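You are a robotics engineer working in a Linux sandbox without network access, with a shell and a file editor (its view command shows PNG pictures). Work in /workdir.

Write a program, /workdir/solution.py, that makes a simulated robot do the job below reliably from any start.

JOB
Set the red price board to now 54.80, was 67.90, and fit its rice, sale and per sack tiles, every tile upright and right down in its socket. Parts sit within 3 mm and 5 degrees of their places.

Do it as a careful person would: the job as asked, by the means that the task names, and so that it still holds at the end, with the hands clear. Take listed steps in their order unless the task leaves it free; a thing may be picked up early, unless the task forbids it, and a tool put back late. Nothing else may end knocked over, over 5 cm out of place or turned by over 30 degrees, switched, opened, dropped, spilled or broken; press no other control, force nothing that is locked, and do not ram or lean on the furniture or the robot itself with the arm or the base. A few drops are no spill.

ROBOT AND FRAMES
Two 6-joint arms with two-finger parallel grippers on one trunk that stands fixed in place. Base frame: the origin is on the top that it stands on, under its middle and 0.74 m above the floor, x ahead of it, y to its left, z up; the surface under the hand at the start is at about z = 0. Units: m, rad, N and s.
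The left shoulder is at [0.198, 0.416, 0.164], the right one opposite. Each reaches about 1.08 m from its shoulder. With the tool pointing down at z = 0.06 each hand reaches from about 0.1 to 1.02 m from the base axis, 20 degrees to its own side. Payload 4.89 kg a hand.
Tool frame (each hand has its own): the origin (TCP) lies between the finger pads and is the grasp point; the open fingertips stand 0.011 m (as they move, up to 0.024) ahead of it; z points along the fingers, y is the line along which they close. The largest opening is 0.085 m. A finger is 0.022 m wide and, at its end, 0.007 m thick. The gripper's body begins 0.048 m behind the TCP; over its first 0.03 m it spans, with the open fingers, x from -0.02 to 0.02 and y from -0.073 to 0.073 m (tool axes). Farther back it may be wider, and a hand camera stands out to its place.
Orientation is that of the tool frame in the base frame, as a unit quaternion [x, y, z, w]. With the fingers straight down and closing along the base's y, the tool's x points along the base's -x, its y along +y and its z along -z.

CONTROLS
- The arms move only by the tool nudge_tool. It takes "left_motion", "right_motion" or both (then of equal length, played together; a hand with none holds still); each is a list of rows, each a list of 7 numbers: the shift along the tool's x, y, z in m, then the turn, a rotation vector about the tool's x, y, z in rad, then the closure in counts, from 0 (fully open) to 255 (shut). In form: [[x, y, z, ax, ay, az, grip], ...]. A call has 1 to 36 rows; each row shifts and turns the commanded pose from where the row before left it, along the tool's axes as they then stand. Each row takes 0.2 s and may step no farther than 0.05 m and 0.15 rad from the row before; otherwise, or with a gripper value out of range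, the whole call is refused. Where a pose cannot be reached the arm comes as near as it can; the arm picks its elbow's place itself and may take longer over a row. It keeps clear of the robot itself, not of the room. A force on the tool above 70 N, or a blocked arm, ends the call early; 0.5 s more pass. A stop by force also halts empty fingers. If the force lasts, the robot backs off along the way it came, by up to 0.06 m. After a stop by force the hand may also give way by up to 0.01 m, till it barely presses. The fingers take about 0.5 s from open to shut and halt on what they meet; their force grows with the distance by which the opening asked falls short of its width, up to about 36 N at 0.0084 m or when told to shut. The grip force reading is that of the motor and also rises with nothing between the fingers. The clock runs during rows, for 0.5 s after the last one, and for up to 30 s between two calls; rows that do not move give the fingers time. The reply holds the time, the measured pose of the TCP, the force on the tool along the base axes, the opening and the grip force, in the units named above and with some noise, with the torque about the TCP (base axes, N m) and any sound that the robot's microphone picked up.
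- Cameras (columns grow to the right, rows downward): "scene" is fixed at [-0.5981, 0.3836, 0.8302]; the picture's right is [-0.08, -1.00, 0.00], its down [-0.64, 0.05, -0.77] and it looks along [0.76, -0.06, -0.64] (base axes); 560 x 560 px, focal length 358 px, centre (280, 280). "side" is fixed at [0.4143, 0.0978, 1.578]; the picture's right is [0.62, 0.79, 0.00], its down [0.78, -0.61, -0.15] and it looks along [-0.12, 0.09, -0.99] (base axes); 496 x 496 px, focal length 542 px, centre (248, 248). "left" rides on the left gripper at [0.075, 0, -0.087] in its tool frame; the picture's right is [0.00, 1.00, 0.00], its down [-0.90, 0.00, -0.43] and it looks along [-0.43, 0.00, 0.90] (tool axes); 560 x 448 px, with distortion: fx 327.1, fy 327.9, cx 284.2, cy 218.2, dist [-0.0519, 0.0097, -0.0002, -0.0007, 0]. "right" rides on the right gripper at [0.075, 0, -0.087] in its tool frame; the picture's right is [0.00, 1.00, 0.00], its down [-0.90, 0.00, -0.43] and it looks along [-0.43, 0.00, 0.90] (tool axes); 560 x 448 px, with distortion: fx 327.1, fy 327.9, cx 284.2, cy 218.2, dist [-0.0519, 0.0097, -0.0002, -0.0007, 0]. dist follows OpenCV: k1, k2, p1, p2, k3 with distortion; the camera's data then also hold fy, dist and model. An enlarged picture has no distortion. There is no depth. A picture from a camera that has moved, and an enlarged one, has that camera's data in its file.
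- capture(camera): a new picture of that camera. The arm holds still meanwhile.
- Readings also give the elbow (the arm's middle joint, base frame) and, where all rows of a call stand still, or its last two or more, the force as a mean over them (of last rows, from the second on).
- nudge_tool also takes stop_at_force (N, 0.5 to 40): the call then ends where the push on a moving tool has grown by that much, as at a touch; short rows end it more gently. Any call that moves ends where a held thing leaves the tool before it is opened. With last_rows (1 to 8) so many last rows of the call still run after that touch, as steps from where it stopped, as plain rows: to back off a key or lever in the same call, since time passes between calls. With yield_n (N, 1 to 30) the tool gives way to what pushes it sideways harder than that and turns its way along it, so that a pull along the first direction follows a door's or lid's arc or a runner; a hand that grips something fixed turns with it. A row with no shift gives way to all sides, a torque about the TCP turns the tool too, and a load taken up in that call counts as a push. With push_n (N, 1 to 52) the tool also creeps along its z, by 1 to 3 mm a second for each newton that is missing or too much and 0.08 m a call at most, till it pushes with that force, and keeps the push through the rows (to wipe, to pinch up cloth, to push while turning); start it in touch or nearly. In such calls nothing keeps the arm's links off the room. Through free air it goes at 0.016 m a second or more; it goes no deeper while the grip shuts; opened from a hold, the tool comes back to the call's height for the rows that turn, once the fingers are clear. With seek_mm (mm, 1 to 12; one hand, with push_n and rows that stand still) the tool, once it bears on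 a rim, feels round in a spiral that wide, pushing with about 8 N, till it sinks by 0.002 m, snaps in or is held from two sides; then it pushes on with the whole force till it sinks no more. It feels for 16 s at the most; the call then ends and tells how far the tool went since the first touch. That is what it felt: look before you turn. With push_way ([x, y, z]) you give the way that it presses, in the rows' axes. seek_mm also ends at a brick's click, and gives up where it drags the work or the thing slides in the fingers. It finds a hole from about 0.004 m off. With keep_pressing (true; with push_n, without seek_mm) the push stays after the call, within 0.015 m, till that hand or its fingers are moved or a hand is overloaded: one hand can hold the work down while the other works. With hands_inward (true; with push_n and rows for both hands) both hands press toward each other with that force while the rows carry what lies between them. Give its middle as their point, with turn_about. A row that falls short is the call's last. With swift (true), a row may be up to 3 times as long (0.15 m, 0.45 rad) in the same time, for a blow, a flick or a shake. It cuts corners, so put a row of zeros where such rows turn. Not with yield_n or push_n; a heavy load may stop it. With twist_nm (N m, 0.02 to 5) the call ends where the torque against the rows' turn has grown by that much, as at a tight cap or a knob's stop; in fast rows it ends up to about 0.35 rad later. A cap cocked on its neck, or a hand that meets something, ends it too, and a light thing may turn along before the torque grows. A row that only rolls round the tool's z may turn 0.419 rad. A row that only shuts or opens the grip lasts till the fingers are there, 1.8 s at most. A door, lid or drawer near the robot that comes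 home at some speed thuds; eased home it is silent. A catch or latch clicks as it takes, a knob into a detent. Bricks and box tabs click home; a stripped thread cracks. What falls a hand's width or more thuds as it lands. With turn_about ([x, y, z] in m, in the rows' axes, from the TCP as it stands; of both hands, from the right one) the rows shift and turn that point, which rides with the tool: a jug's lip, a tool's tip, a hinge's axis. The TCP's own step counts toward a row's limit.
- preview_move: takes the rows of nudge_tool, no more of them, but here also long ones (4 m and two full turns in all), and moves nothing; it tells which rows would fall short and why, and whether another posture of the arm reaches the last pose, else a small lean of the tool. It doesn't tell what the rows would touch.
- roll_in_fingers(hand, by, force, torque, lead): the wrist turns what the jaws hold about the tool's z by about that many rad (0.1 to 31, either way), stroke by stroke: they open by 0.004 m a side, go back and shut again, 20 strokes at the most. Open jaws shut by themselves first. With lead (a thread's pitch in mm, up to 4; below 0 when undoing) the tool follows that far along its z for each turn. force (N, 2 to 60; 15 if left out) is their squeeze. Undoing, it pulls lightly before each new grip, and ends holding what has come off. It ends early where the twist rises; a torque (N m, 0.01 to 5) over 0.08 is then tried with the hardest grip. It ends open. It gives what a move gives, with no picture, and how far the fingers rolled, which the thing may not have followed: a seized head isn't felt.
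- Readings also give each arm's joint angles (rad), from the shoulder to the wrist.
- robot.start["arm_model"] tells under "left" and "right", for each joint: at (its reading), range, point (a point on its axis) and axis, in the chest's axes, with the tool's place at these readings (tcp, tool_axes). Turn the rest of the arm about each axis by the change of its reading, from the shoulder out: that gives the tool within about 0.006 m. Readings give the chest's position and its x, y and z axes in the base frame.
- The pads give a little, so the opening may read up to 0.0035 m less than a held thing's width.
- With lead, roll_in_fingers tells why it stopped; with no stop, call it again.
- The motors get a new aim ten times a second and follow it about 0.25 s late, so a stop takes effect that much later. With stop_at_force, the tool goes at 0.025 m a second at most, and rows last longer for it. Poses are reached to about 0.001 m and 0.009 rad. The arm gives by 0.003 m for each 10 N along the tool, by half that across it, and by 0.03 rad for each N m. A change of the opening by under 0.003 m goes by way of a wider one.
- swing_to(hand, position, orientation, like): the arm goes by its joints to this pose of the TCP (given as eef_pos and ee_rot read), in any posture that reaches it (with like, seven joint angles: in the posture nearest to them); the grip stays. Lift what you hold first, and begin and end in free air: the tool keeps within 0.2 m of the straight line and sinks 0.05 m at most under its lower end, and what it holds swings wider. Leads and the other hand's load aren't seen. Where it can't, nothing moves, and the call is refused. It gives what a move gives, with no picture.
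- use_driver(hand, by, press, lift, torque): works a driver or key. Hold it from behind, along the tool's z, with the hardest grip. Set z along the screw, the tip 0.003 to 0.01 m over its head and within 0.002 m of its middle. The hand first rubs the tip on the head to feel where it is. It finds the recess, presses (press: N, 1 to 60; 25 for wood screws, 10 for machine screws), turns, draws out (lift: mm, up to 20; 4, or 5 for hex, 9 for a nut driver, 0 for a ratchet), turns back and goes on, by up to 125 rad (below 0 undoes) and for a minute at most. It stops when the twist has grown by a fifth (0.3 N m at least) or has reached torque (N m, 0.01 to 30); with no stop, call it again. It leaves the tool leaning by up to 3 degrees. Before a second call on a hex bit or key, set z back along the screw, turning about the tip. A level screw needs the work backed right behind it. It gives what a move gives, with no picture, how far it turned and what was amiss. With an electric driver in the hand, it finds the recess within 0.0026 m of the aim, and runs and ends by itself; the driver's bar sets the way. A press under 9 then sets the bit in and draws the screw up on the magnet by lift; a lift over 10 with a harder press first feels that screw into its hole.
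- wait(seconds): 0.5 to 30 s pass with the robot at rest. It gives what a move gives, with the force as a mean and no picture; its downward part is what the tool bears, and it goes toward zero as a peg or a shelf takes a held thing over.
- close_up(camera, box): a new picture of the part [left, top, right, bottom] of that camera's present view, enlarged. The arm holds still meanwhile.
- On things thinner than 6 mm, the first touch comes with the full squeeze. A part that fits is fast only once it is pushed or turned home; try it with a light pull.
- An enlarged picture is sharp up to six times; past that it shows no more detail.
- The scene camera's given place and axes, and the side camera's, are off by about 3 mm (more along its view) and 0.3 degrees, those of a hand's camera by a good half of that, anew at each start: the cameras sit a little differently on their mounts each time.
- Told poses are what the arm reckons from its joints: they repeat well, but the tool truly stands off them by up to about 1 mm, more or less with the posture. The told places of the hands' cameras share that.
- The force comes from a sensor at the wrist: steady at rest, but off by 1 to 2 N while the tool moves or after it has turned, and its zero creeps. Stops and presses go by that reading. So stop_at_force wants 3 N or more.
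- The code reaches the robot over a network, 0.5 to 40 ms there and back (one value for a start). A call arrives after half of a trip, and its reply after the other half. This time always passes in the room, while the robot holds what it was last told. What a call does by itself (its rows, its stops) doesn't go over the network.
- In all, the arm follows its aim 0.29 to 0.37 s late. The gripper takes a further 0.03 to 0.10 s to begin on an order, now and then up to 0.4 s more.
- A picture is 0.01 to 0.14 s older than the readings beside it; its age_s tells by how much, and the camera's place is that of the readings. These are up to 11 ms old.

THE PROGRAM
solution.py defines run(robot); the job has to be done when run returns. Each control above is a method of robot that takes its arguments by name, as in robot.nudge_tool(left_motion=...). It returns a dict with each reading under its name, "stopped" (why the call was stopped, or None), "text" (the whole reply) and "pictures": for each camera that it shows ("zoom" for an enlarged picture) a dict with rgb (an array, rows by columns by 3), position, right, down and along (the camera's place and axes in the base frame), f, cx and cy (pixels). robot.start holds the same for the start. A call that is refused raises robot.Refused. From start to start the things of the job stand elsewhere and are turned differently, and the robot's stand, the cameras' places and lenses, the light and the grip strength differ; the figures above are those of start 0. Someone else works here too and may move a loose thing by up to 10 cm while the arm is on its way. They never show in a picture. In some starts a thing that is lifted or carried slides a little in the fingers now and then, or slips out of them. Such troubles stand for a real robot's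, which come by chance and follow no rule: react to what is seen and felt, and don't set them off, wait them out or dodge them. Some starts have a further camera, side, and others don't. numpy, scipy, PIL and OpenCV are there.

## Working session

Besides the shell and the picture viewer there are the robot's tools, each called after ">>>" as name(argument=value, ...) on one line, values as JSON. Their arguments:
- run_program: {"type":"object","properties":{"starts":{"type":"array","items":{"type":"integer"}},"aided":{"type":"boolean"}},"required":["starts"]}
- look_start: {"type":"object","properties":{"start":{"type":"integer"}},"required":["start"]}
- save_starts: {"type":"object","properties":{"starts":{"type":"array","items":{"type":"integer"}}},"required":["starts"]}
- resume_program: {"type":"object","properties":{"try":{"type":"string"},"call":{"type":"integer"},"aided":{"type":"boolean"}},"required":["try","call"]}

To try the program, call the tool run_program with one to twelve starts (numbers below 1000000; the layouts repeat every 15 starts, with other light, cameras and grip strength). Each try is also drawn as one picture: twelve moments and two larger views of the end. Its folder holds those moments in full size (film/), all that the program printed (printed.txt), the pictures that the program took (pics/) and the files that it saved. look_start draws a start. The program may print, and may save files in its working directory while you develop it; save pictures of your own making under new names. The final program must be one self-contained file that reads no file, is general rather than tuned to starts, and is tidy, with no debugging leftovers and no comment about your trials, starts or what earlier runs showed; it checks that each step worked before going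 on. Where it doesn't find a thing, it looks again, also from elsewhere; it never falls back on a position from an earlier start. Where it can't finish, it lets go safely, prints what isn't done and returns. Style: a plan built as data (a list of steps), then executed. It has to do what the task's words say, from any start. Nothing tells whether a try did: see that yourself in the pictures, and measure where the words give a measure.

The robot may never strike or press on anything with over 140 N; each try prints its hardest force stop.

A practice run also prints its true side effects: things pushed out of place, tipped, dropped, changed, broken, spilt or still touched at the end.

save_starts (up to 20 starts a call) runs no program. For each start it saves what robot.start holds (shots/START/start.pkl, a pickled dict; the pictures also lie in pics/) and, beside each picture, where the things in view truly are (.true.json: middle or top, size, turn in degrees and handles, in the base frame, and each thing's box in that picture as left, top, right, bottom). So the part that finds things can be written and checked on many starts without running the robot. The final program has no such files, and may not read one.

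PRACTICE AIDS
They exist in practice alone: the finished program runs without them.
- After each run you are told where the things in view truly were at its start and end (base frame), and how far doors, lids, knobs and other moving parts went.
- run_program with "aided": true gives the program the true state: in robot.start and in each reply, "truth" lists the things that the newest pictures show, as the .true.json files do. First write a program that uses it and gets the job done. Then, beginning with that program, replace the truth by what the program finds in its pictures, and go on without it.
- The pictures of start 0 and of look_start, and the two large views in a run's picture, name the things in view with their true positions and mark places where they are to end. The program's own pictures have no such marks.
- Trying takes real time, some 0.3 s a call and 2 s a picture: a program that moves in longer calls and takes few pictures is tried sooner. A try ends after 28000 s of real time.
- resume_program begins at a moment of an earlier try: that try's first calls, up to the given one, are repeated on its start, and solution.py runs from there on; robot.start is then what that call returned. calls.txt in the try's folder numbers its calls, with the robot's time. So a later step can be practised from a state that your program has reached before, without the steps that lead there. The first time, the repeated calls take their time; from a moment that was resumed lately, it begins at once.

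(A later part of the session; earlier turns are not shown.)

```bash
cd /workdir && cat src/6_job.py dev/wrap.py dev/build.sh dev/ed.py dev/sum.py dev/log.sh dev/common.py
```

```text
# ---------------------------------------------------------------------------------------------------
# The steps of the job
# ---------------------------------------------------------------------------------------------------

# Where the camera looks, and from which side and at which slant.
SURVEY_POINTS = ((0.13, 0.76, 0), (0.45, 0.78, 0), (0.42, 0.44, 0), (0.45, 0.12, 0), (0.14, 0.16, 0))
SURVEY_VIEWS = np.array([(180, 0), (240, 15), (120, 15)]) * DEG
BOARD_VIEWS = np.array([(270, 28), (180, 0), (180, -20), (110, 28)]) * DEG

# How far a tile may be off the pose that is expected: lying flat, and lying anyhow.
DOUBT_FLAT = np.array([5 * MM, 5 * MM, 0.02 * MM, 0.02 * DEG, 0.02 * DEG, 10 * DEG])
DOUBT_FREE = np.array([5 * MM, 5 * MM, 5 * MM, 10 * DEG, 10 * DEG, 10 * DEG])

# Where in its socket a tile is aimed, one place after another, as long as it comes down on the rim.
AIMS = np.array([(0, 0), (0, 0), (0, -0.7), (0, 0.7), (-0.7, 0), (0.7, 0),
                 (-1, -1), (1, -1), (1, 1), (-1, 1)]) * MM


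def surroundings(pose, radius):
    return place(pose, outline((2 * radius, 2 * radius), is_round=True, spacing=radius / 3)[0])


class Job:
    def __init__(self, robot):
        self.robot, self.room = robot, Room()
        self.hand = Hand(robot, self.room)
        self.survey_views = cycle(SURVEY_VIEWS)
        self.seated = set()
        self.failed_grips = []
        self.refused = {tile: [] for tile in SOCKETS}
        self.board_is_known = False

    def rest_right_arm(self):
        here = measured_pose(self.robot.wait(seconds=0.5), "right")
        path = resampled([here, RIGHT_REST], 45 * MM, 0.13, eased=True)[:ROWS_PER_CALL + 1]
        reply = self.robot.nudge_tool(right_motion=rows_along(path, FULL_GAP))
        if not is_near(measured_pose(reply, "right"), RIGHT_REST, 20 * MM, 10 * DEG):
            raise Setback("the right arm didn't get to its resting place")

    def survey(self):
        hand, room, views = self.hand, self.room, []
        side, slant = next(self.survey_views)
        for point in SURVEY_POINTS:
            hand.face(point, 0.38, side, slant)
            views.append(hand.picture())
        gains = colour_balance(views)
        hand.balance = hand.balance * gains
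        for view in views:
            view.rgb *= gains
            room.note_table(view)
        rough = spot_board(views)
        if rough is None:
            raise Setback("the board is not in sight")
        self.note_board(rough)
        views += self.measure_board()
        for view in views:
            view.pose = view.told @ hand.mount
        self.note_tiles(views, wanted=SOCKETS)
        DEBUG("survey", room.far_edge, len(room.tiles))

    def empty_sockets(self):
        return [tile for tile in SOCKETS if tile not in self.seated]

    def note_board(self, board):
        self.room.board = board
        for tile in self.seated:
            self.room.note(tile, seat_of(tile, board))

    def note_tiles(self, views, wanted):
        """Take in the tiles that are clearly read, and also faint readings of the wanted ones."""
        sightings = [one for view in views for one in tiles_in(view, self.room.board)]
        for one in sorted(sightings, key=lambda one: one.match):
            if one.tile not in self.seated and (one.match > SURE_MATCH or one.tile in wanted):
                self.room.note(one.tile, one.pose)
        self.note_board(self.room.board)

    def measure_board(self):
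        """Look at the board from several sides, which also tells how the camera sits on the hand."""
        views = []
        for side, slant in BOARD_VIEWS:
            self.hand.face(self.room.board[:3, 3], 0.33, side, slant)
            views.append(self.hand.picture(place(self.room.board, outline(BOARD_SIZE + 30 * MM)[0])))
        board, mount, quality = fit_board_and_mount(views, self.room.board, self.empty_sockets())
        DEBUG("board", board, step_between(np.eye(4), mount) / MM, quality)
        self.board_is_known = quality > 0.4
        if not self.board_is_known:
            raise Setback("the board isn't where it was thought to be")
        self.hand.mount = mount
        self.note_board(board)
        return views

    def find(self, tile):
        """A tile's pose. If that isn't known, look where the tile was lost and then everywhere."""
        room = self.room
        points = (room.lost_at.get(tile, room.board[:3, 3]), room.board[:3, 3], *SURVEY_POINTS)
        for (side, slant), point in product(SURVEY_VIEWS, points):
            if tile in room.tiles:
                break
            with suppress(NoRoute):
                self.hand.face(point, 0.36, side, slant)
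                self.note_tiles([self.hand.picture()], wanted=[tile])
                DEBUG("search", tile, room.tiles.get(tile))
        if tile not in room.tiles:
            raise Setback(f"the {tile} is not in sight")
        return room.tiles[tile]

    def examine(self, tile):
        """Measure a tile closely from where the hand is."""
        room, expected = self.room, self.room.tiles[tile]
        room.lose(tile, expected)
        view = self.hand.picture(surroundings(expected, max(tile.kind.size) / 2 + 50 * MM))
        self.note_tiles([view], wanted=[tile])
        pose = measure_tile(view, tile, room.tiles.pop(tile, expected), DOUBT_FREE)
        if pose is None:
            raise Setback(f"the {tile} is no longer where it was")
        flat = shift(*pose[:2, 3], THICKNESS) @ turn(z=yaw_of(pose))
        if is_near(pose, flat, 4 * MM, 10 * DEG):
            pose = fit_tile(view, tile, flat, DOUBT_FLAT).pose
        DEBUG("examine", tile, expected, pose)
        room.note(tile, pose)
        return pose

    def choose_grip(self, tile, pose):
        """A grip for a tile, and the pose to lay it down at if it can't be seated with that grip."""
        failed = [grip for grip, at in self.failed_grips if is_near(at, pose, 5 * MM, 10 * DEG)]

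        def untried(candidates):
            return sorted(usable(self.room, pose, candidates), key=failed.count)

        seating = seating_grips(self.room, tile, self.refused[tile])
        for grip in untried(seating):
            if grip not in failed and len(failed) < 3:
                return grip, None
        carrying = untried(carrying_grips(tile.kind))[:12]
        for grip, stopover in stopovers(self.room, tile.kind, pose[:3, 3], carrying, seating[:8]):
            return grip, stopover
        self.room.lose(tile, pose)
        raise Setback(f"there is no way to grip the {tile}")

    def pick(self, tile, grip):
        hand, expected = self.hand, self.room.tiles[tile]
        self.failed_grips.append((grip, expected))
        hand.travel([way_out(expected @ grip.hold)[1]], grip.opening)
        pose = self.examine(tile)
        tool = pose @ grip.hold
        above, back = way_out(tool)
        if not is_near(expected, pose, 12 * MM, 15 * DEG):
            raise Setback(f"the {tile} lies otherwise than it did")
        if not (usable(self.room, pose, [grip]) and hand.can_follow(back, above, tool)):
            raise Setback(f"there is no room for this grip on the {tile}")
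        hand.move(above, step=25 * MM)
        if hand.lower(tool, 3 * MM, 6):
            raise Setback(f"the fingers met something beside the {tile}")
        hand.set_gap(grip.width - 12 * MM)
        self.room.lose(tile, pose)
        if not -4.5 * MM < hand.gap - grip.width < 2 * MM:
            DEBUG("gap", (hand.gap - grip.width) / MM)
            hand.set_gap(grip.opening)
            hand.move(above, back)
            raise Setback(f"the fingers didn't close on the {tile}")
        self.failed_grips.clear()
        hand.tile, hand.grip, hand.hold = tile, grip, grip.hold
        hand.move(above, back, step=20 * MM)

    def lay_down(self, pose):
        hand, tile = self.hand, self.hand.tile
        tool = pose @ hand.grip.hold
        above, back = way_out(tool)
        hand.travel([back])
        hand.move(above, step=25 * MM)
        hand.lower(shift(z=-4 * MM) @ tool, 2 * MM, 5)
        DEBUG("laid", pose, hand.pose @ inv(hand.grip.hold))
        self.room.note(tile, pose)
        hand.let_go(above, back)

    def free_hand(self):
        """Get the hand empty and into the open, whatever it was doing."""
        hand = self.hand
        hand.back_off()
        if hand.tile:
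            seating = seating_grips(self.room, hand.tile, self.refused[hand.tile])
            for leaving in (seating[:8], [hand.grip]):
                places = stopovers(self.room, hand.tile.kind, hand.pose[:3, 3], [hand.grip], leaving)
                for _, pose in islice(places, 8):
                    with suppress(NoRoute):
                        return self.lay_down(pose)
            raise Setback(f"there is no place to lay the {hand.tile} down")

    def measure_in_hand(self, view):
        """Take the tile's pose in the fingers from a picture. Flat sides lie flush on the pads."""
        hand, tile = self.hand, self.hand.tile
        play = 1 + 6 * np.abs(hand.hold[:3, 1]) + 10 * UP * tile.kind.is_round
        pose = measure_tile(view, tile, hand.tile_pose(), np.r_[DOUBT_FREE[:3], play * DEG])
        if pose is None:
            raise Setback(f"the {tile} can't be made out in the fingers")
        DEBUG("inhand", tile, hand.pose @ inv(hand.hold), pose)
        hand.hold = inv(pose) @ hand.pose

    def sight_socket(self):
        """Hold the tile beside its socket and measure both in one picture."""
        hand, room, tile = self.hand, self.room, self.hand.tile
        hand.travel([pose @ hand.grip.hold for pose in beside_socket(tile, room.board, hand.grip)])
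        rim = outline(np.add(tile.kind.size, 30 * MM))[0]
        view = hand.picture(np.vstack([place(hand.tile_pose(), rim), place(seat_of(tile, room.board), rim)]))
        board, share = fit_socket(view, room.board, self.empty_sockets(), tile)
        DEBUG("socket", seat_of(tile, room.board), seat_of(tile, board), share)
        if share < 0.25:
            self.board_is_known = False
            raise Setback(f"the socket of the {tile} can't be made out")
        self.note_board(board)
        self.measure_in_hand(view)

    def insert(self):
        """Lower the held tile to a light touch. Only if it has passed the rim is it pressed home."""
        hand, tile = self.hand, self.hand.tile
        for x, y in AIMS:
            self.sight_socket()
            seat = seat_of(tile, self.room.board)
            hover, near, home, beyond = (seat @ shift(x, y, z) @ hand.hold for z in (HOVER, 14 * MM, 0, -6 * MM))
            if not hand.can_follow(hover, home):
                self.refused[tile] = [hand.grip]
                raise Setback(f"the socket is out of reach as the {tile} is held")
            hand.move(hover, near, step=20 * MM)
            hand.lower(beyond, 0.7 * MM, 4.5)
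            DEBUG("lowered", seat, hand.tile_pose())
            if step_between(seat, hand.tile_pose())[2] < 3.5 * MM:
                hand.lower(beyond, 1 * MM, 8)
                self.room.note(tile, seat)
                return hand.let_go(hover)
            hand.move(hover, step=20 * MM)
        raise Setback(f"the {tile} doesn't go down into its socket")

    def check_release(self, tile):
        """See that a tile has stayed in its socket: the right way up, level and right down."""
        seat = seat_of(tile, self.room.board)
        view = self.hand.picture(surroundings(seat, max(tile.kind.size) / 2 + 20 * MM))
        pose = measure_tile(view, tile, seat, DOUBT_FREE)
        DEBUG("released", seat, pose)
        self.seated.add(tile)
        if pose is None or not is_near(seat, pose, 2.5 * MM, 4.5 * DEG):
            self.read_board()
        if tile not in self.seated:
            raise Setback(f"the {tile} doesn't sit right down in its socket")

    def read_board(self):
        """Look at the board from several sides to learn which tiles sit in their sockets."""
        views = self.measure_board()
        seated = {tile for tile in SOCKETS if sits_at(views, tile, seat_of(tile, self.room.board))}
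        for tile in self.seated - seated:
            self.room.lose(tile, seat_of(tile, self.room.board))
        self.seated = seated
        self.note_tiles(views, wanted=())

    def get_ready(self):
        self.free_hand()
        if not self.board_is_known:
            self.survey()

    def fit(self, tile):
        if tile in self.seated:
            return
        self.get_ready()
        for _ in range(4):
            grip, stopover = self.choose_grip(tile, self.find(tile))
            DEBUG("grip", tile, grip, stopover is not None)
            self.pick(tile, grip)
            if stopover is None:
                self.insert()
                self.check_release(tile)
                return
            self.lay_down(stopover)
        raise Setback(f"no grip on the {tile} suits its socket")

    def inspect(self):
        self.get_ready()
        self.read_board()
        if self.empty_sockets():
            raise Setback("not in place: " + ", ".join(map(str, self.empty_sockets())))

    def withdraw(self):
        """Leave the hand empty and well above the table."""
        self.free_hand()
        self.hand.face(SURVEY_POINTS[1], 0.38, *SURVEY_VIEWS[0])


# ---------------------------------------------------------------------------------------------------
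# The plan
# ---------------------------------------------------------------------------------------------------

@dataclass(frozen=True)
class Step:
    """A step of the plan. Where an essential one fails, the steps after it aren't begun."""
    aim: str
    action: Callable
    arguments: tuple = ()
    tries: int = 3
    essential: bool = False


PLAN = [
    Step("rest the right arm", Job.rest_right_arm, essential=True),
    Step("find the board and the tiles", Job.survey, essential=True),
    *(Step(f"fit the {tile}", Job.fit, (tile,), tries=8) for tile in SOCKETS),
    Step("see that the board reads right", Job.inspect, tries=1),
    Step("take the hand away", Job.withdraw),
]
ROUNDS = 2


def succeeds(job, step):
    for _ in range(step.tries):
        try:
            step.action(job, *step.arguments)
            return True
        except (Setback, job.robot.Refused) as trouble:
            print(f"Trying to {step.aim}: {trouble}")
    return False


def carry_out(job, plan):
    """Run through a plan; returns the steps that are not done."""
    undone = []
    for number, step in enumerate(plan):
        if not succeeds(job, step):
            if step.essential:
                return undone + plan[number:]
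            undone.append(step)
    return undone


def run(robot):
    job = Job(robot)
    for _ in range(ROUNDS):
        undone = carry_out(job, PLAN)
        if not undone:
            print(f"The board reads now {PRICE_NOW}, was {PRICE_WAS}, and all its tiles are in.")
            return
    for step in undone:
        print(f"Not done: {step.aim}")


# ---- development wrapper ----
import builtins as _b, pickle as _p, traceback as _tb
np.set_printoptions(linewidth=200,suppress=True,precision=1)
_log=open('log.txt','w');_st={'n':0,'t':0};_out=[];_calls=[]
def DEBUG(*a):
    ref=None;o=[]
    for x in a:
        if isinstance(x,np.ndarray) and x.shape==(4,4):
            if ref is None: ref=x;o.append(f"@{(x[:3,3]*1e3).round(1)}/{np.degrees(np.arctan2(x[1,0],x[0,0])):.0f}/{np.degrees(np.arccos(min(1,x[2,2]))):.0f}")
            else: o.append(str(step_between(ref,x)*np.repeat([1e3,1/DEG],3)))
        elif isinstance(x,Grip):
            R=x.hold[:3,:3];o.append(f"G({np.degrees(np.arctan2(R[0,1],-R[1,1]))%360:.0f},{np.degrees(np.arctan2(R[2,0],-R[2,2])):.0f},{(x.opening-x.width)*500:.0f})")
        elif isinstance(x,(float,np.floating)): o.append(f"{x:.2f}")
        else: o.append(str(x))
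    _b.print(f"[{_st['n']} {_st['t']:.0f}s]",*o,file=_log,flush=True)
def print(*a): DEBUG('>>>',*a);_out.append(f"[{_st['n']}] "+' '.join(map(str,a))[:170])
class _Spy:
    def __init__(s,r): s._r=r;s.start=r.start;s.Refused=r.Refused
    def __getattr__(s,n):
        def call(**k):
            r=getattr(s._r,n)(**k);_st['n']+=1;_st['t']=r.get('time',_st['t'])
            _calls.append((n,k,{a:b for a,b in r.items() if a!='pictures'}))
            extra=[l for l in r['text'].split('\n') if 'sound' in l.lower() or 'heard' in l.lower()]
            if r.get('stopped') or extra: DEBUG('   ~',n,r.get('stopped'),r.get('left_contact_force'),extra)
            elif n=='nudge_tool' and norm(r['left_contact_force'])>5: DEBUG('   ~force',r['left_contact_force'])
            return r
        return call
_run=run
def run(robot):
    try: _run(_Spy(robot))
    finally:
        _p.dump(_calls,open('calls.pkl','wb'));_b.print('\n'.join(_out)[-1500:])
#!/bin/bash
cd /workdir; cat src/*.py dev/wrap.py > solution.py
python - <<'E'
import ast,builtins,symtable
src=open('solution.py').read();top=symtable.symtable(src,'s','exec');defined={s.get_name() for s in top.get_symbols() if s.is_assigned() or s.is_imported()}|set(dir(builtins));used=set()
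def walk(t):
    for s in t.get_symbols():
        if s.is_referenced() and (s.is_global() or t is top): used.add(s.get_name())
    for c in t.get_children(): walk(c)
walk(top);print('undefined',used-defined,'unused',{n for n in defined-used-set(dir(builtins))})
E
def sub(f,a,b):
    s=open(f).read();assert s.count(a)==1,(f,a,s.count(a));open(f,'w').write(s.replace(a,b))
def cut(f,a,b,new):
    s=open(f).read();i=s.index(a);j=s.index(b,i) if b else len(s);open(f,'w').write(s[:i]+new+s[j:])
D,G,V,P,A,J=('src/'+n+'.py' for n in ('1_data','2_geom','3_vision','4_plan','5_act','6_job'))
import sys,re,glob,numpy as np
for d in sorted(glob.glob(f'/workdir/runs/{sys.argv[1]}*')):
    L=open(d+'/log.txt').read().split('\n');print('==',d.split('/')[-1]);pk=[];sh=[];n=0;sits=[];fits=[]
    for l in L:
        w=l.split()
        if len(w)<3: continue
        vec=[np.array(x.split(),float) for x in re.findall(r' \[([-\d. e]+)\]',l)];c=re.sub(r' +',' ',l.replace(' tile',''))[:170]
        if w[2]=='socket':
            sh.append(float(w[-1]))
            if sh[-1]<.5 or abs(vec[0][:3]).max()>2.5: print(c)
        elif w[2]=='lowered':
            n+=1
            if 2.3<vec[0][2]<4.6: print(c)
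        elif w[2]=='released':
            pk.append(n);n=0
            if not vec or np.linalg.norm(vec[0][:3])>2 or np.linalg.norm(vec[0][3:])>3.8: print(c)
        elif w[2]=='inhand' and (abs(vec[0][:3]).max()>4 or abs(vec[0][3:]).max()>3): print(c)
        elif w[2]=='examine' and (abs(vec[0][:3]).max()>6 or abs(vec[0][3:]).max()>3): print(c)
        elif w[2]=='laid' and abs(vec[0][2])>2.5: print(c)
        elif w[2]=='sits': sits.append((int(l.split('tile')[1].split()[0]),vec[0][2]))
        elif w[2]=='fit': fits.append(float(w[-1]))
        elif w[2] in('>>>','search','preview','gap') or (w[2]=='~' and 'changed by as much' not in l): print(c)
        elif w[2] not in ('board','survey','grip','inhand','examine','laid','~','~force'): print(c)
    print('pecks',pk,'share',min(sh,default=0),'fit',sorted(fits)[:3],'sits',min((s[0] for s in sits),default=0),max((abs(s[1]) for s in sits),default=0))
#!/bin/bash
for d in "$@"; do echo "== $d"; grep -v -e "~force" -e "   fit" -e "changed by as much" -e "it sank and bears" /workdir/runs/$d/log.txt | sed -e "s/ tile//; s/  */ /g; s/\[ /[/g; s/-0\. /0 /g; s/0\. /0 /g" | cut -c1-200; done
import pickle,time,glob,sys,json,os
exec(''.join(open(f).read() for f in sorted(glob.glob('/workdir/src/*.py'))))
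np.set_printoptions(linewidth=200,suppress=True,precision=2)
L=pickle.load(open('/workdir/dev/layouts.pkl','rb'));I=np.eye(4);one=np.ones(3)
W='zero one two three four five six seven eight nine'.split()
def tile_of(n):
    w=n.split()
    if w[0] in('large','small'): return Tile(LARGE if w[0]=='large' else SMALL,str(W.index(w[1])))
    return {'rice':Tile(LONG,'rice'),'per':Tile(BLUE,'per sack'),'round':Tile(ROUND,'sale')}[w[0]]
def dyof(k): return 0.1 if k%15 in (2,3,4,5,7,9,14) else 0
def truth(k):
    dy=dyof(k);T={n:(t['centre'],t['yaw']) for n,t in L[k%15].items() if 'tile' in n}
    for n,c,y in (('large three tile',[.21,.78+dy],-100),('large six tile',[.21,.695+dy],-102),('small one tile',[.275,.2+dy],-98),('small two tile',[.275,.055+dy],-65)): T[n]=(c,y)
    return {tile_of(n):shift(*c[:2],THICKNESS)@turn(z=y*DEG) for n,(c,y) in T.items()}
def pic(f):
    d=json.load(open(f[:-4]+'.json'));d=d.get('camera',d) if isinstance(d.get('camera'),dict) else d;d['rgb']=cv2.imread(f)[...,::-1];return d
def err(a,b): return step_between(a,b)*np.repeat([1e3,1/DEG],3)
def save(f,rgb): cv2.imwrite(f,np.uint8(np.clip(np.nan_to_num(rgb),0,255))[...,::-1])
def DEBUG(*a): pass
```

```bash
cd /workdir && for d in runs/017_start12{0,1,2}; do echo == $d; grep -E "lowered|released|socket" $d/log.txt | sed -e "s/ tile//; s/  */ /g; s/\[ /[/g" | cut -c1-110 | head -60; done
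```

```text
== runs/017_start120
[40 55s] socket @[287.9 469.1 67.4]/-90/20 [-0.3 -0.2 0.5 -0.1 -0. -0. ] 1.00
[43 63s] lowered @[287.5 469.4 67.8]/-90/20 [-0.2 -0.2 0.2 0.2 -0.2 -0. ]
[47 68s] released @[287.5 469.4 67.8]/-90/20 [0.2 -0.2 -0.1 0.1 0.4 -0. ]
[58 86s] socket @[287.7 413.4 67.8]/-90/20 [0.2 -0. -0.1 0. -0. -0. ] 1.00
[61 93s] lowered @[287.7 413.3 67.7]/-90/20 [-0.4 -0.6 1.1 -0.1 0.1 0.1]
[65 98s] released @[287.7 413.3 67.7]/-90/20 [-0.6 -0.1 0.8 -1. -0.1 -0. ]
[76 118s] socket @[287.9 347.3 67.7]/-90/20 [-0.2 0.1 0. -0.2 -0.1 -0. ] 1.00
[79 125s] lowered @[287.9 347.5 67.8]/-90/20 [0.2 -0.6 1.3 0. -0. 0.2]
[83 130s] released @[287.9 347.5 67.8]/-90/20 [0.3 -0.3 0.8 -0.8 0.2 -0. ]
[96 155s] socket @[288. 291.5 67.9]/-90/20 [0.9 -0.4 -0.2 0.1 0. 0.1] 0.89
[99 162s] lowered @[287.6 290.5 67.6]/-90/20 [-0.6 0.1 1.3 -0.1 0.2 0. ]
[104 168s] released @[287.6 290.5 67.6]/-90/20 [-0.4 -0.1 0.6 -0.2 0.1 -0.1]
[115 184s] socket @[219.5 474.3 42.7]/-90/20 [-1.2 1.2 0.1 0. 0. -0. ] 1.00
[118 191s] lowered @[220.6 475.5 43.2]/-90/20 [-0. 0.5 4.1 -0. 0.3 -0.1]
[122 195s] socket @[220.6 475.5 43.2]/-90/20 [-0.2 -0.1 -0.1 0.1 -0. -0. ] 0.99
[125 202s] lowered @[220.6 475.6 43.1]/-90/20 [0.2 -0. 4. -0. 0. -0.1]
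[129 206s] socket @[220.6 475.6 43.1]/-90/20 [0.4 -0.1 -0.2 0. -0. 0. ] 0.99
[132 212s] lowered @[220.6 475.3 42.9]/-90/20 [0.1 0. 3.7 0. 0.1 -0.1]
[136 216s] socket @[220.6 475.3 42.9]/-90/20 [-0.1 0.1 0.1 0. 0. 0. ] 1.00
[139 223s] lowered @[220.6 475.4 43.1]/-90/20 [0. 0.3 3.8 -0.2 -0.1 -0. ]
[144 228s] socket @[220.6 475.4 43.1]/-90/20 [-0.1 -0. -0. 0. -0. 0. ] 0.97
[147 235s] lowered @[220.6 475.5 43. ]/-90/20 [-0.9 0.7 4.3 -0. 0.1 0.1]
[151 239s] socket @[220.6 475.5 43. ]/-90/20 [0.1 0. 0. -0. 0. -0. ] 0.99
[154 246s] lowered @[220.6 475.4 43.1]/-90/20 [0.2 0.3 4.3 0.1 -0.1 0. ]
[158 250s] socket @[220.6 475.4 43.1]/-90/20 [-0.1 0. 0.1 0. 0. -0. ] 1.00
[161 258s] lowered @[220.6 475.4 43.2]/-90/20 [-0.5 0.2 -0.2 -0.3 -0.2 -0.1]
[165 263s] released @[220.6 475.4 43.2]/-90/20 [-0.5 -0.6 -0.8 -1.1 -0.1 -0.2]
[192 313s] socket @[220.7 431.4 43.2]/-90/20 [0.4 -0.5 -0.5 0.1 0. 0.1] 0.76
[195 319s] lowered @[220.5 431. 42.6]/-90/20 [0.1 0.9 5.3 -0.1 0. 0. ]
[199 323s] socket @[220.5 431. 42.6]/-90/20 [-0.1 0. -0.3 0.1 0. -0. ] 0.74
[203 331s] lowered @[220.6 431.1 42.4]/-90/20 [-0.2 0.5 4.6 0.1 -0.1 0.2]
[207 335s] socket @[220.6 431.1 42.4]/-90/20 [0. 0.1 0.1 0. -0. -0. ] 0.71
[210 343s] lowered @[220.6 431.1 42.5]/-90/20 [-0. 0.3 0.6 0.1 -0.2 -0. ]
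[214 348s] released @[220.6 431.1 42.5]/-90/20 [-0.2 -0.2 0.1 -1. 0.1 -0.1]
[239 395s] socket @[220.8 377.1 42.6]/-90/20 [0.2 -0.2 -0.5 -0. 0. 0. ] 0.76
[242 402s] lowered @[220.8 376.9 42.1]/-90/20 [-0.1 0.3 1.4 0.1 -0.2 -0.1]
[246 407s] released @[220.8 376.9 42.1]/-90/20 [-0.3 -0.4 -0.2 -2.7 0.5 -0.1]
[258 423s] socket @[220.9 332.9 42.1]/-90/20 [1. -0.7 0.7 -0. -0. -0. ] 1.00
[261 430s] lowered @[220.1 331.9 42.5]/-90/20 [0.9 0. 1.6 -0.1 -0.3 0.1]
[265 435s] released @[220.1 331.9 42.5]/-90/20 [0.3 -0.2 0.4 -0.2 -0.9 0.1]
[276 454s] socket @[355.7 453.4 92.5]/-90/20 [-1.2 -0.2 0.3 -0. -0.1 0. ] 0.68
[279 461s] lowered @[355.5 454.6 92.7]/-90/20 [-0.1 -0.1 3.2 0.1 -0.1 0.1]
[283 467s] released @[355.5 454.6 92.7]/-90/20 [-0.1 -0.2 -0.6 -0.1 0.7 -0.1]
[294 485s] socket @[355.9 304.6 93.1]/-90/20 [1. -0.2 -0.9 -0.2 0. -0. ] 1.00
[297 493s] lowered @[356. 303.6 92.2]/-90/20 [-0.1 0.2 0.9 0.1 0. -0. ]
[301 498s] released @[356. 303.6 92.2]/-90/20 [0. -0.2 0.7 -0.6 -0.4 -0.1]
[312 515s] socket @[219.9 287.2 42.5]/-90/20 [-0.1 0.4 0.1 -0. -0. -0. ] 0.93
[315 523s] lowered @[220.2 287.3 42.8]/-90/20 [0.1 0.2 0.1 0.1 -0.1 -0. ]
[319 528s] released @[220.2 287.3 42.8]/-90/20 [0.3 -0.5 -0.5 -0.7 -1.1 -0.1]
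== runs/017_start121
[40 57s] socket @[287.2 469.7 67.4]/-90/20 [0.1 -0. 0. -0. -0. -0. ] 1.00
[43 66s] lowered @[287.2 469.6 67.4]/-90/20 [-0.1 -0.3 0.1 0.1 -0.2 -0.1]
[47 71s] released @[287.2 469.6 67.4]/-90/20 [-0.1 -0.4 -0. 0.1 1. 0. ]
[70 100s] socket @[287.4 413.6 67.4]/-90/20 [-0. -0.4 0.1 -0.1 -0. 0. ] 1.00
[73 107s] lowered @[287. 413.6 67.4]/-90/20 [-0.2 -0.1 4.3 -0.1 -0.1 -0.3]
[78 112s] socket @[287. 413.6 67.4]/-90/20 [-0.1 -0.1 0.2 -0. -0. 0. ] 1.00
[81 119s] lowered @[286.9 413.7 67.5]/-90/20 [0.1 1.2 5.5 -0.1 -0. 0.2]
[85 123s] socket @[286.9 413.7 67.5]/-90/20 [0.1 -0. -0.1 -0. -0. -0. ] 1.00
[88 131s] lowered @[287. 413.6 67.4]/-90/20 [-0.4 -0. 0.9 0. 0.2 -0.1]
[92 136s] released @[287. 413.6 67.4]/-90/20 [-0.1 -0.3 0.5 -0.7 0.5 -0.2]
[104 159s] socket @[287.2 347.6 67.5]/-90/20 [-0.2 -0.8 -0.2 0.1 -0. 0. ] 0.98
[107 167s] lowered @[286.5 347.8 67. ]/-90/20 [-0.3 -0. 1.1 -0.2 -0.2 -0.1]
[111 172s] released @[286.5 347.8 67. ]/-90/20 [0.1 0.1 0.4 -2.3 -0.8 -0.1]
[125 201s] socket @[286.7 291.8 67.1]/-90/20 [-0.3 -0.3 0. -0.1 -0.1 0. ] 0.93
[128 209s] lowered @[286.4 292.1 67.1]/-90/20 [-0.8 0. 1.5 -0.2 -0.1 0.1]
[132 214s] released @[286.4 292.1 67.1]/-90/20 [-0.5 -0.1 0.9 -0.3 0.7 -0.2]
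[143 230s] socket @[218.1 475.8 41.9]/-90/20 [-0.1 2.3 0.2 0. 0.1 0. ] 0.93
[146 237s] lowered @[220.2 476. 42.9]/-90/20 [-0. -0.2 4. -0.2 -0.3 -0.1]
[150 241s] socket @[220.2 476. 42.9]/-90/20 [0.3 -0.3 0.1 0.1 0. -0. ] 0.84
[153 248s] lowered @[219.9 475.7 42.9]/-90/20 [-0.1 0.3 3.9 -0.3 -0.2 -0.1]
[157 252s] socket @[219.9 475.7 42.9]/-90/20 [-0. 0.2 0.2 0. 0. 0. ] 0.78
[160 260s] lowered @[220.1 475.7 43.1]/-90/20 [0.1 -0.1 -0.4 -0.1 -0.1 -0.1]
[164 265s] released @[220.1 475.7 43.1]/-90/20 [-0.3 -0.7 -1. -0.4 -0.2 -0.2]
[189 308s] socket @[220.3 431.7 43.2]/-90/20 [0.3 -0.6 -0.5 0. 0.1 0.2] 0.74
[192 315s] lowered @[219.9 431.4 42.4]/-89/20 [-0.3 -0.2 5.2 0.1 0.1 0. ]
[196 319s] socket @[219.9 431.4 42.4]/-89/20 [-0. 0.1 -0.1 -0. -0.1 -0.3] 0.78
[199 325s] lowered @[220.1 431.4 42.4]/-90/20 [-0.4 -0.1 5.7 -0. 0. -0. ]
[204 330s] socket @[220.1 431.4 42.4]/-90/20 [0.1 0. -0. -0. 0. -0.1] 0.76
[207 337s] lowered @[220.1 431.3 42.4]/-90/20 [-0. -0.4 6.2 -0.2 0. 0.3]
[212 342s] socket @[220.1 431.3 42.4]/-90/20 [-0.1 -0.1 0.1 -0.1 0. 0. ] 0.75
[215 348s] lowered @[219.9 431.4 42.4]/-90/20 [-0.2 0.2 6.2 -0. 0.1 -0. ]
[220 353s] socket @[219.9 431.4 42.4]/-90/20 [-0.1 -0. 0. -0. 0. -0. ] 0.75
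[223 361s] lowered @[219.9 431.5 42.4]/-90/20 [-0.6 0.9 1.8 -0.2 -0.1 -0.1]
[227 366s] released @[219.9 431.5 42.4]/-90/20 [-0.3 -0.2 0.1 -1.7 0.7 -0.1]
[238 381s] socket @[220.1 377.5 42.3]/-90/20 [0.4 -0.4 -0.6 -0.1 0. -0. ] 0.84
[241 388s] lowered @[219.9 377.1 41.7]/-90/20 [-0.2 -0.3 6. 0. 0.1 0.1]
[246 393s] socket @[219.9 377.1 41.7]/-90/20 [-0. -0.1 -0.3 -0.1 0. 0. ] 1.00
[249 399s] lowered @[219.9 377.2 41.3]/-90/20 [0.2 -0.5 6.5 0.1 -0.1 0.2]
[253 403s] socket @[219.9 377.2 41.3]/-90/20 [0.1 -0. -0.1 -0.1 0. -0. ] 0.99
[256 409s] lowered @[219.9 377.1 41.2]/-90/20 [-0.3 -0.2 6.4 -0.3 0.1 0.1]
[260 413s] socket @[219.9 377.1 41.2]/-90/20 [-0. -0. -0. -0.1 0. 0. ] 0.99
[263 419s] lowered @[219.9 377.2 41.2]/-90/20 [-0.4 -0.1 6.2 -0.2 0.2 0. ]
[267 423s] socket @[219.9 377.2 41.2]/-90/20 [-0. -0.2 0. -0.1 -0. -0.1] 1.00
[270 430s] lowered @[219.7 377.2 41.1]/-90/20 [0.1 -0.2 6.4 -0.3 -0. 0.1]
[274 434s] socket @[219.7 377.2 41.1]/-90/20 [-0.2 0.1 -0.1 -0.1 -0. 0.1] 0.97
[277 440s] lowered @[219.8 377.4 41. ]/-90/20 [0.7 -0.5 7.6 -0.2 -0.4 0.2]
[281 444s] socket @[219.8 377.4 41. ]/-90/20 [0.3 -0.1 -0.1 -0.1 -0. -0. ] 0.97
[284 450s] lowered @[219.8 377.1 40.9]/-90/19 [-0.7 -1.4 8. -0.2 0.4 -0. ]
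[288 454s] socket @[219.8 377.1 40.9]/-90/19 [0. -0.2 0. -0. 0. 0. ] 0.99
[291 460s] lowered @[219.6 377.1 40.9]/-90/19 [1.7 -0.6 7.3 -0. -0.2 0.3]
[295 464s] socket @[219.6 377.1 40.9]/-90/19 [-0. -0.1 -0.1 -0. -0. 0. ] 0.99
[298 470s] lowered @[219.6 377.1 40.7]/-90/19 [1.7 0.6 7.4 -0.3 -0.1 0.1]
[302 474s] socket @[219.6 377.1 40.7]/-90/19 [-0.1 0.2 -0.1 -0. -0. -0. ] 0.88
[305 480s] lowered @[219.8 377.2 40.7]/-90/19 [-0.9 0.8 5.5 0.2 0.1 0. ]
[307 483s] >>> Trying to fit the small '9': the small '9' tile doesn't go down into its socket
[325 514s] socket @[219.8 377.2 40.7]/-90/19 [0. 0.1 0.4 -0.1 -0. 0.1] 0.93
[328 520s] lowered @[219.8 377.2 41.1]/-90/19 [1.2 -0.2 7.6 -0.2 -0.2 -0.1]
[332 524s] socket @[219.8 377.2 41.1]/-90/19 [-0. 0.2 -0.1 -0.1 0. -0. ] 0.93
[335 531s] lowered @[220.1 377.2 41.2]/-90/19 [-0.3 -0.3 6.7 0. -0.1 0. ]
[339 535s] socket @[220.1 377.2 41.2]/-90/19 [0.1 -0.2 -0.1 -0. 0. -0. ] 0.97
== runs/017_start122
[40 59s] socket @[287.4 569.4 67.4]/-90/20 [-0.5 -0.6 0.9 -0. -0.1 -0. ] 0.99
[43 66s] lowered @[286.6 569.8 68.1]/-90/20 [0.1 -0. 1.1 -0.1 -0.3 -0.1]
[47 71s] released @[286.6 569.8 68.1]/-90/20 [-0.4 -0.6 -0. 0.3 -1.2 -0.1]
[58 85s] socket @[286.7 513.8 68.1]/-90/20 [-0.4 -0.6 -0.5 0.1 -0. 0. ] 0.98
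[61 92s] lowered @[286.3 514.3 67.5]/-90/20 [0.6 -0.5 5.4 0.3 0. -0.1]
[65 96s] socket @[286.3 514.3 67.5]/-90/20 [0.1 0.6 0.1 0. 0. 0.1] 0.94
[68 104s] lowered @[286.8 514.1 67.8]/-90/20 [-0.3 -0.1 1.1 -0.2 -0. -0.2]
[72 109s] released @[286.8 514.1 67.8]/-90/20 [-0.2 -0.8 0.2 -1.8 3.7 -0.2]
[83 125s] socket @[287.1 448.1 67.9]/-90/20 [1.1 0.2 0. -0.2 -0.1 -0.1] 1.00
[86 133s] lowered @[287.4 447. 68. ]/-90/20 [-0.5 -0.7 1.3 -0.2 0.1 -0. ]
[90 138s] released @[287.4 447. 68. ]/-90/20 [-0.8 -0.7 0.9 -0.9 -0. -0. ]
[102 159s] socket @[287.5 391. 68.1]/-90/20 [0.1 -0.2 -0.1 0. 0.1 0.1] 1.00
[105 167s] lowered @[287.3 391. 67.9]/-90/20 [-0.8 -0.7 1.1 -0.3 0.3 0.1]
[109 172s] released @[287.3 391. 67.9]/-90/20 [-0.7 -0.6 0.8 -0.4 0.6 -0.2]
[120 187s] socket @[218.8 574.6 43.1]/-90/20 [-0.7 1. 0.1 0.1 -0.1 -0.1] 1.00
[123 195s] lowered @[219.7 575.3 43.6]/-90/20 [-0.9 -0.1 0.7 0.1 0.1 0.2]
[127 200s] released @[219.7 575.3 43.6]/-90/20 [-0.6 -0.5 -0.5 -0.2 -0.4 -0.2]
[138 218s] socket @[219.8 531.3 43.7]/-90/20 [0.2 -0. -0.8 0. 0.1 0.1] 0.97
[141 226s] lowered @[220. 531.1 42.9]/-90/20 [-0.5 -0.2 0.2 -0.1 -0.3 -0.1]
[145 231s] released @[220. 531.1 42.9]/-90/20 [-0.3 -0.5 0.4 0.2 0.4 -0.1]
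[156 246s] socket @[220.2 477.1 43. ]/-90/20 [-0.1 0.1 0.1 0. 0. -0. ] 1.00
[159 252s] lowered @[220.2 477.2 43.1]/-90/20 [-0. 0.8 4.9 -0.2 0.1 -0.1]
[163 256s] socket @[220.2 477.2 43.1]/-90/20 [-0. 0.1 0.1 0. 0. -0. ] 1.00
[166 265s] lowered @[220.3 477.2 43.2]/-90/20 [0.1 -0.1 0.6 -0. -0.1 -0.1]
[170 270s] released @[220.3 477.2 43.2]/-90/20 [0.1 -0.7 -0.1 -2.7 0.8 -0.2]
[197 316s] socket @[220.5 433.2 43.2]/-90/20 [0.6 -0.9 -1. 0. 0.2 -0. ] 0.76
[200 322s] lowered @[220. 432.7 42. ]/-90/20 [-0.4 -0.3 6.7 0.3 0.1 -0.1]
[204 326s] socket @[220. 432.7 42. ]/-90/20 [0.1 -0.5 -0.3 -0.1 0.1 -0. ] 0.87
[207 332s] lowered @[219.7 432.6 41.5]/-90/20 [-0.6 -0.2 6.7 -0. -0.1 0.1]
[211 336s] socket @[219.7 432.6 41.5]/-90/20 [-0. 0.1 -0.3 -0. -0. -0.1] 0.91
[214 342s] lowered @[219.9 432.6 41.2]/-90/20 [-0.7 0. 7.5 0.3 -0.1 0.1]
[218 346s] socket @[219.9 432.6 41.2]/-90/20 [0. 0. 0.2 -0.1 0. 0. ] 0.94
[221 352s] lowered @[219.8 432.6 41.4]/-90/20 [-0.4 0.3 6.6 0. -0. 0.1]
[225 356s] socket @[219.8 432.6 41.4]/-90/20 [-0. 0.2 -0.2 0. 0. -0. ] 0.96
[228 362s] lowered @[220.1 432.6 41.3]/-90/20 [-0.7 -1.2 8.2 0. 0.1 -0.1]
[232 366s] socket @[220.1 432.6 41.3]/-90/20 [-0.1 -0.1 -0. 0. 0. -0. ] 0.90
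[235 372s] lowered @[220. 432.8 41.3]/-90/20 [0. 0.3 7.2 -0.1 0. -0.1]
[239 376s] socket @[220. 432.8 41.3]/-90/20 [0. 0.1 0.1 -0. 0. 0. ] 0.91
[242 382s] lowered @[220. 432.8 41.4]/-90/20 [-0.9 -2. 8.1 0.2 -0.1 -0. ]
[246 386s] socket @[220. 432.8 41.4]/-90/20 [0.1 -0.1 0. -0. 0. -0. ] 0.91
[249 392s] lowered @[219.9 432.7 41.4]/-90/20 [0.7 -1.6 8.3 0.1 -0.2 0.1]
[253 396s] socket @[219.9 432.7 41.4]/-90/20 [0. 0. 0. -0. 0. -0.] 0.94
[256 402s] lowered @[219.9 432.7 41.4]/-90/20 [-0.1 0.5 6.5 0.1 0.4 0.1]
[260 406s] socket @[219.9 432.7 41.4]/-90/20 [-0.2 0.2 -0.1 0. -0. -0. ] 0.99
[264 414s] lowered @[220.1 432.8 41.4]/-90/20 [-0.9 1. 2.5 0. -0.1 -0. ]
[268 419s] released @[220.1 432.8 41.4]/-90/20 [-0.8 0.1 1.7 0.3 -0.7 -0.1]
[279 436s] socket @[356. 554. 91.4]/-90/20 [-0.3 -0.7 1.2 0.2 -0.2 0.2] 0.76
[282 443s] lowered @[355. 554.3 92.4]/-90/20 [-0.7 -0.1 3.9 -0.1 -0.2 -0.1]
[286 447s] socket @[355. 554.3 92.4]/-90/20 [0.3 0.1 0.5 0.1 -0.2 -0. ] 0.75
[289 454s] lowered @[355. 554.1 92.8]/-90/20 [-0.5 -0.5 3.1 0.1 -0.4 -0.1]
[293 460s] released @[355. 554.1 92.8]/-90/20 [-0.9 -0.1 -0.7 0. 0.5 -0.1]
[304 476s] socket @[355.4 404.1 93.3]/-90/20 [-0.9 -0.3 -0.5 -0. 0.1 -0. ] 0.97
[307 484s] lowered @[355.2 405. 92.7]/-90/20 [0. 0. 0.3 0.1 0.1 -0. ]
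[311 489s] released @[355.2 405. 92.7]/-90/20 [0.3 -0.6 0.4 0.8 0.4 0.1]
[322 511s] socket @[219.2 388.5 42.8]/-90/20 [0.3 0.8 -0.7 0. 0.1 0.1] 0.82
[325 519s] lowered @[220.1 388.2 42.4]/-90/20 [0.2 0.5 0.5 -0. -0.2 0. ]
[329 524s] released @[220.1 388.2 42.4]/-90/20 [0.3 -0.1 0.1 0.9 -0.2 -0.1]
```

```bash
cd /workdir && dev/log.sh 017_start129 | awk -F'[[ ]' '$2>=280 && $2<=330'; cat dev/t15.py; cat dev/t5.py
```

```text
[282 436s] examine small '9' @[42.5 207.5 16. ]/-140/0 [1.6 0.1 0 0 0 -0.4]
[290 448s] socket @[219.2 478.2 42.8]/-90/20 [0 -0.1 0.1 0 0 0 ] 0.96
[290 448s] inhand small '9' @[267.3 477.9 95.9]/-90/20 [-0.8 0.5 0.8 -1.3 0.2 0.1]
[293 455s] lowered @[219. 478.2 42.9]/-90/20 [0 -0.6 0.7 -0.2 -0.1 0.3]
[298 461s] released @[219. 478.2 42.9]/-90/20 [0.2 -0.3 0 -2.3 3. 0 ]
[298 461s] grip small '0' G(0,40,5) True
[302 468s] examine small '0' @[113.7 274.3 16. ]/51/0 [0.1 5.5 0 0 0 -180 ]
[302 468s] >>> Trying to fit the small '0': the small '0' tile lies otherwise than it did
[302 468s] grip small '0' G(270,48,5) False
[305 472s] examine small '0' @[109.5 277.9 16. ]/-129/0 [-0.1 5.9 0 0 0 179.8]
[305 472s] >>> Trying to fit the small '0': the small '0' tile lies otherwise than it did
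[305 472s] grip small '0' G(0,46,5) True
[308 477s] examine small '0' @[114.2 274.2 16. ]/51/0 [-0.1 1. 0 0 0 0.1]
[317 494s] laid @[42.5 267.5 16. ]/120/0 [-1. -0.1 0.2 0.1 0 0 ]
[319 497s] grip small '0' G(270,48,5) False
[322 504s] examine small '0' @[42.5 267.5 16. ]/120/0 [0.7 0.2 0 0 0 0.3]
[330 518s] socket @[219. 434.2 42.9]/-90/20 [0.1 -0.5 -1.1 0.1 0.2 0 ] 0.76
[330 518s] inhand small '0' @[268.4 433.5 96.9]/-90/20 [-1.1 0 0.6 0.7 0 0 ]
exec(open('/workdir/dev/common.py').read())
import re
def sockets(run):
    calls=pickle.load(open(f'runs/{run}/calls.pkl','rb'))
    idx=[i+1 for i,c in enumerate(calls) if c[0]=='close_up'];fs=sorted(glob.glob(f'runs/{run}/pics/*zoom.png'))
    fs0=sorted(glob.glob(f'runs/{run}/pics/*left.png'))[1:6];g=colour_balance([View(pic(f),I,one) for f in fs0])
    mount=I;seated=[]
    for l in open(f'runs/{run}/log.txt'):
        n=int(l[1:].split()[0]);w=l.split()[2]
        if w=='board': mount=moved_by(np.array(l.split('[')[3].split(']')[0].split(),float)*MM)
        if w=='grip': tile=[t for t in SOCKETS if str(t) in l][0]
        if w=='released': seated.append(tile)
        if w=='socket':
            m=re.search(r'@\[(.*?)\]/(.*?)/(\d+)',l);p=shift(*np.array(m[1].split(),float)*MM)@turn(z=float(m[2])*DEG)@turn(x=float(m[3])*DEG)
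            yield tile,View(pic(fs[idx.index(n)]),mount,g),p@inv(seat_of(tile,I)),[t for t in SOCKETS if t not in seated or t==tile],fs[idx.index(n)],float(l.split()[-1])
def draw(v,b,empty):
    im=np.uint8(np.clip(v.rgb*1.5,0,255)).copy();e=board_edges(v,b,empty,1*MM);ms=e.misses(inv(b)@v.pose)
    for p,m in zip(v.project(place(v.pose,e.rays)),ms): cv2.circle(im,tuple(np.int32(p*16)),24,(0,255,0) if abs(m)<.4*MM else (0,0,255),-1,cv2.LINE_AA,4)
    return im
if __name__=='__main__':
    k=0
    for run in sys.argv[1:]:
        for tile,v,b,empty,f,s in sockets(run):
            if s<.36:
                b2,s2=fit_socket(v,b,empty,tile);print(k,f,tile,s,s2);save(f'view/s{k}.png',draw(v,b2,empty));k+=1
exec(open('/workdir/dev/common.py').read())
import re
def face6(view, face, cell, pose, doubt, blur=5):
    border=14
    for it in range(2):
        shape=tuple(np.array(face.shape)+2*border)
        grey=np.nan_to_num(view.flattened(pose,shape,cell)[...,1])
        match,warp=cv2.findTransformECC(face,grey,np.float32([[1,0,border],[0,1,border],[0,0,1]]),cv2.MOTION_HOMOGRAPHY,(3,60,1e-6),None,blur)
        px=lattice(np.linspace(.15,.85,3)*face.shape[1],np.linspace(.15,.85,3)*face.shape[0],(1,))
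        hit=px@warp.T;hit=hit/hit[:,2:]
        pts=cell_points(px[:,1],px[:,0],face.shape,cell);hits=cell_points(hit[:,1],hit[:,0],shape,cell)
        e=Edges(np.tile(place(inv(view.pose)@pose,hits),(2,1)),np.tile(pts,(2,1)),np.repeat(np.eye(3)[:2],9,axis=0))
        pose=pose@moved_by(robust_fit(lambda s:e.misses(inv(pose@moved_by(s))@view.pose),np.zeros(6),doubt,0.02*MM))
    return pose,match
def inner(tile,cell):
    ink=face_picture(tile,cell)[0]
    rim=np.int32(np.array(ink.shape)*(0.27,0.13)) if tile.kind.is_round else (int(2*MM/cell),)*2
    return ink[rim[0]:-rim[0],rim[1]:-rim[1]].copy()
def items(run):
    calls=pickle.load(open(f'runs/{run}/calls.pkl','rb'))
    idx=[i+1 for i,c in enumerate(calls) if c[0]=='close_up'];fs=sorted(glob.glob(f'runs/{run}/pics/*zoom.png'))
    fs0=sorted(glob.glob(f'runs/{run}/pics/*left.png'))[1:6];g=colour_balance([View(pic(f),I,one) for f in fs0])
    mount=I
    for l in open(f'runs/{run}/log.txt'):
        n=int(l[1:].split()[0]);w=l.split()[2]
        if w=='board': mount=moved_by(np.array(l.split('[')[3].split(']')[0].split(),float)*MM)
        if w in('examine','inhand','released'):
            if w!='released': tile=[t for t in SOCKETS if str(t) in l][0]
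            m=re.search(r'@\[(.*?)\]/(.*?)/(\d+)',l);p=shift(*np.array(m[1].split(),float)*MM)@turn(z=float(m[2])*DEG)@turn(x=float(m[3])*DEG)
            yield w,tile,View(pic(fs[idx.index(n)]),mount,g),p,fs[idx.index(n)]
if __name__=='__main__':
  for run in sys.argv[1:]:
    own={}
    for w,tile,v,p,f in items(run):
        cell=tile.kind.grain/4
        r=[o for o in read_tiles(v,tile.kind,p,.02,.5) if o.tile==tile]
        if not r: print(w,tile,'none');continue
        a=r[0].pose;ink=inner(tile,cell)
        m6,s=face6(v,ink,cell,a,DOUBT_FREE*3,9)
        if w=='examine':
            own[tile]=np.nan_to_num(v.flattened(a,ink.shape,cell)[...,1]);print(w,tile,'model',err(a,m6).round(1),round(s,2))
        else:
            o6,s2=face6(v,own[tile],cell,a,DOUBT_FREE*3)
            print('   ',w,'model',err(p,m6).round(1),round(s,2),'own',err(p,o6).round(1),round(s2,2))
```

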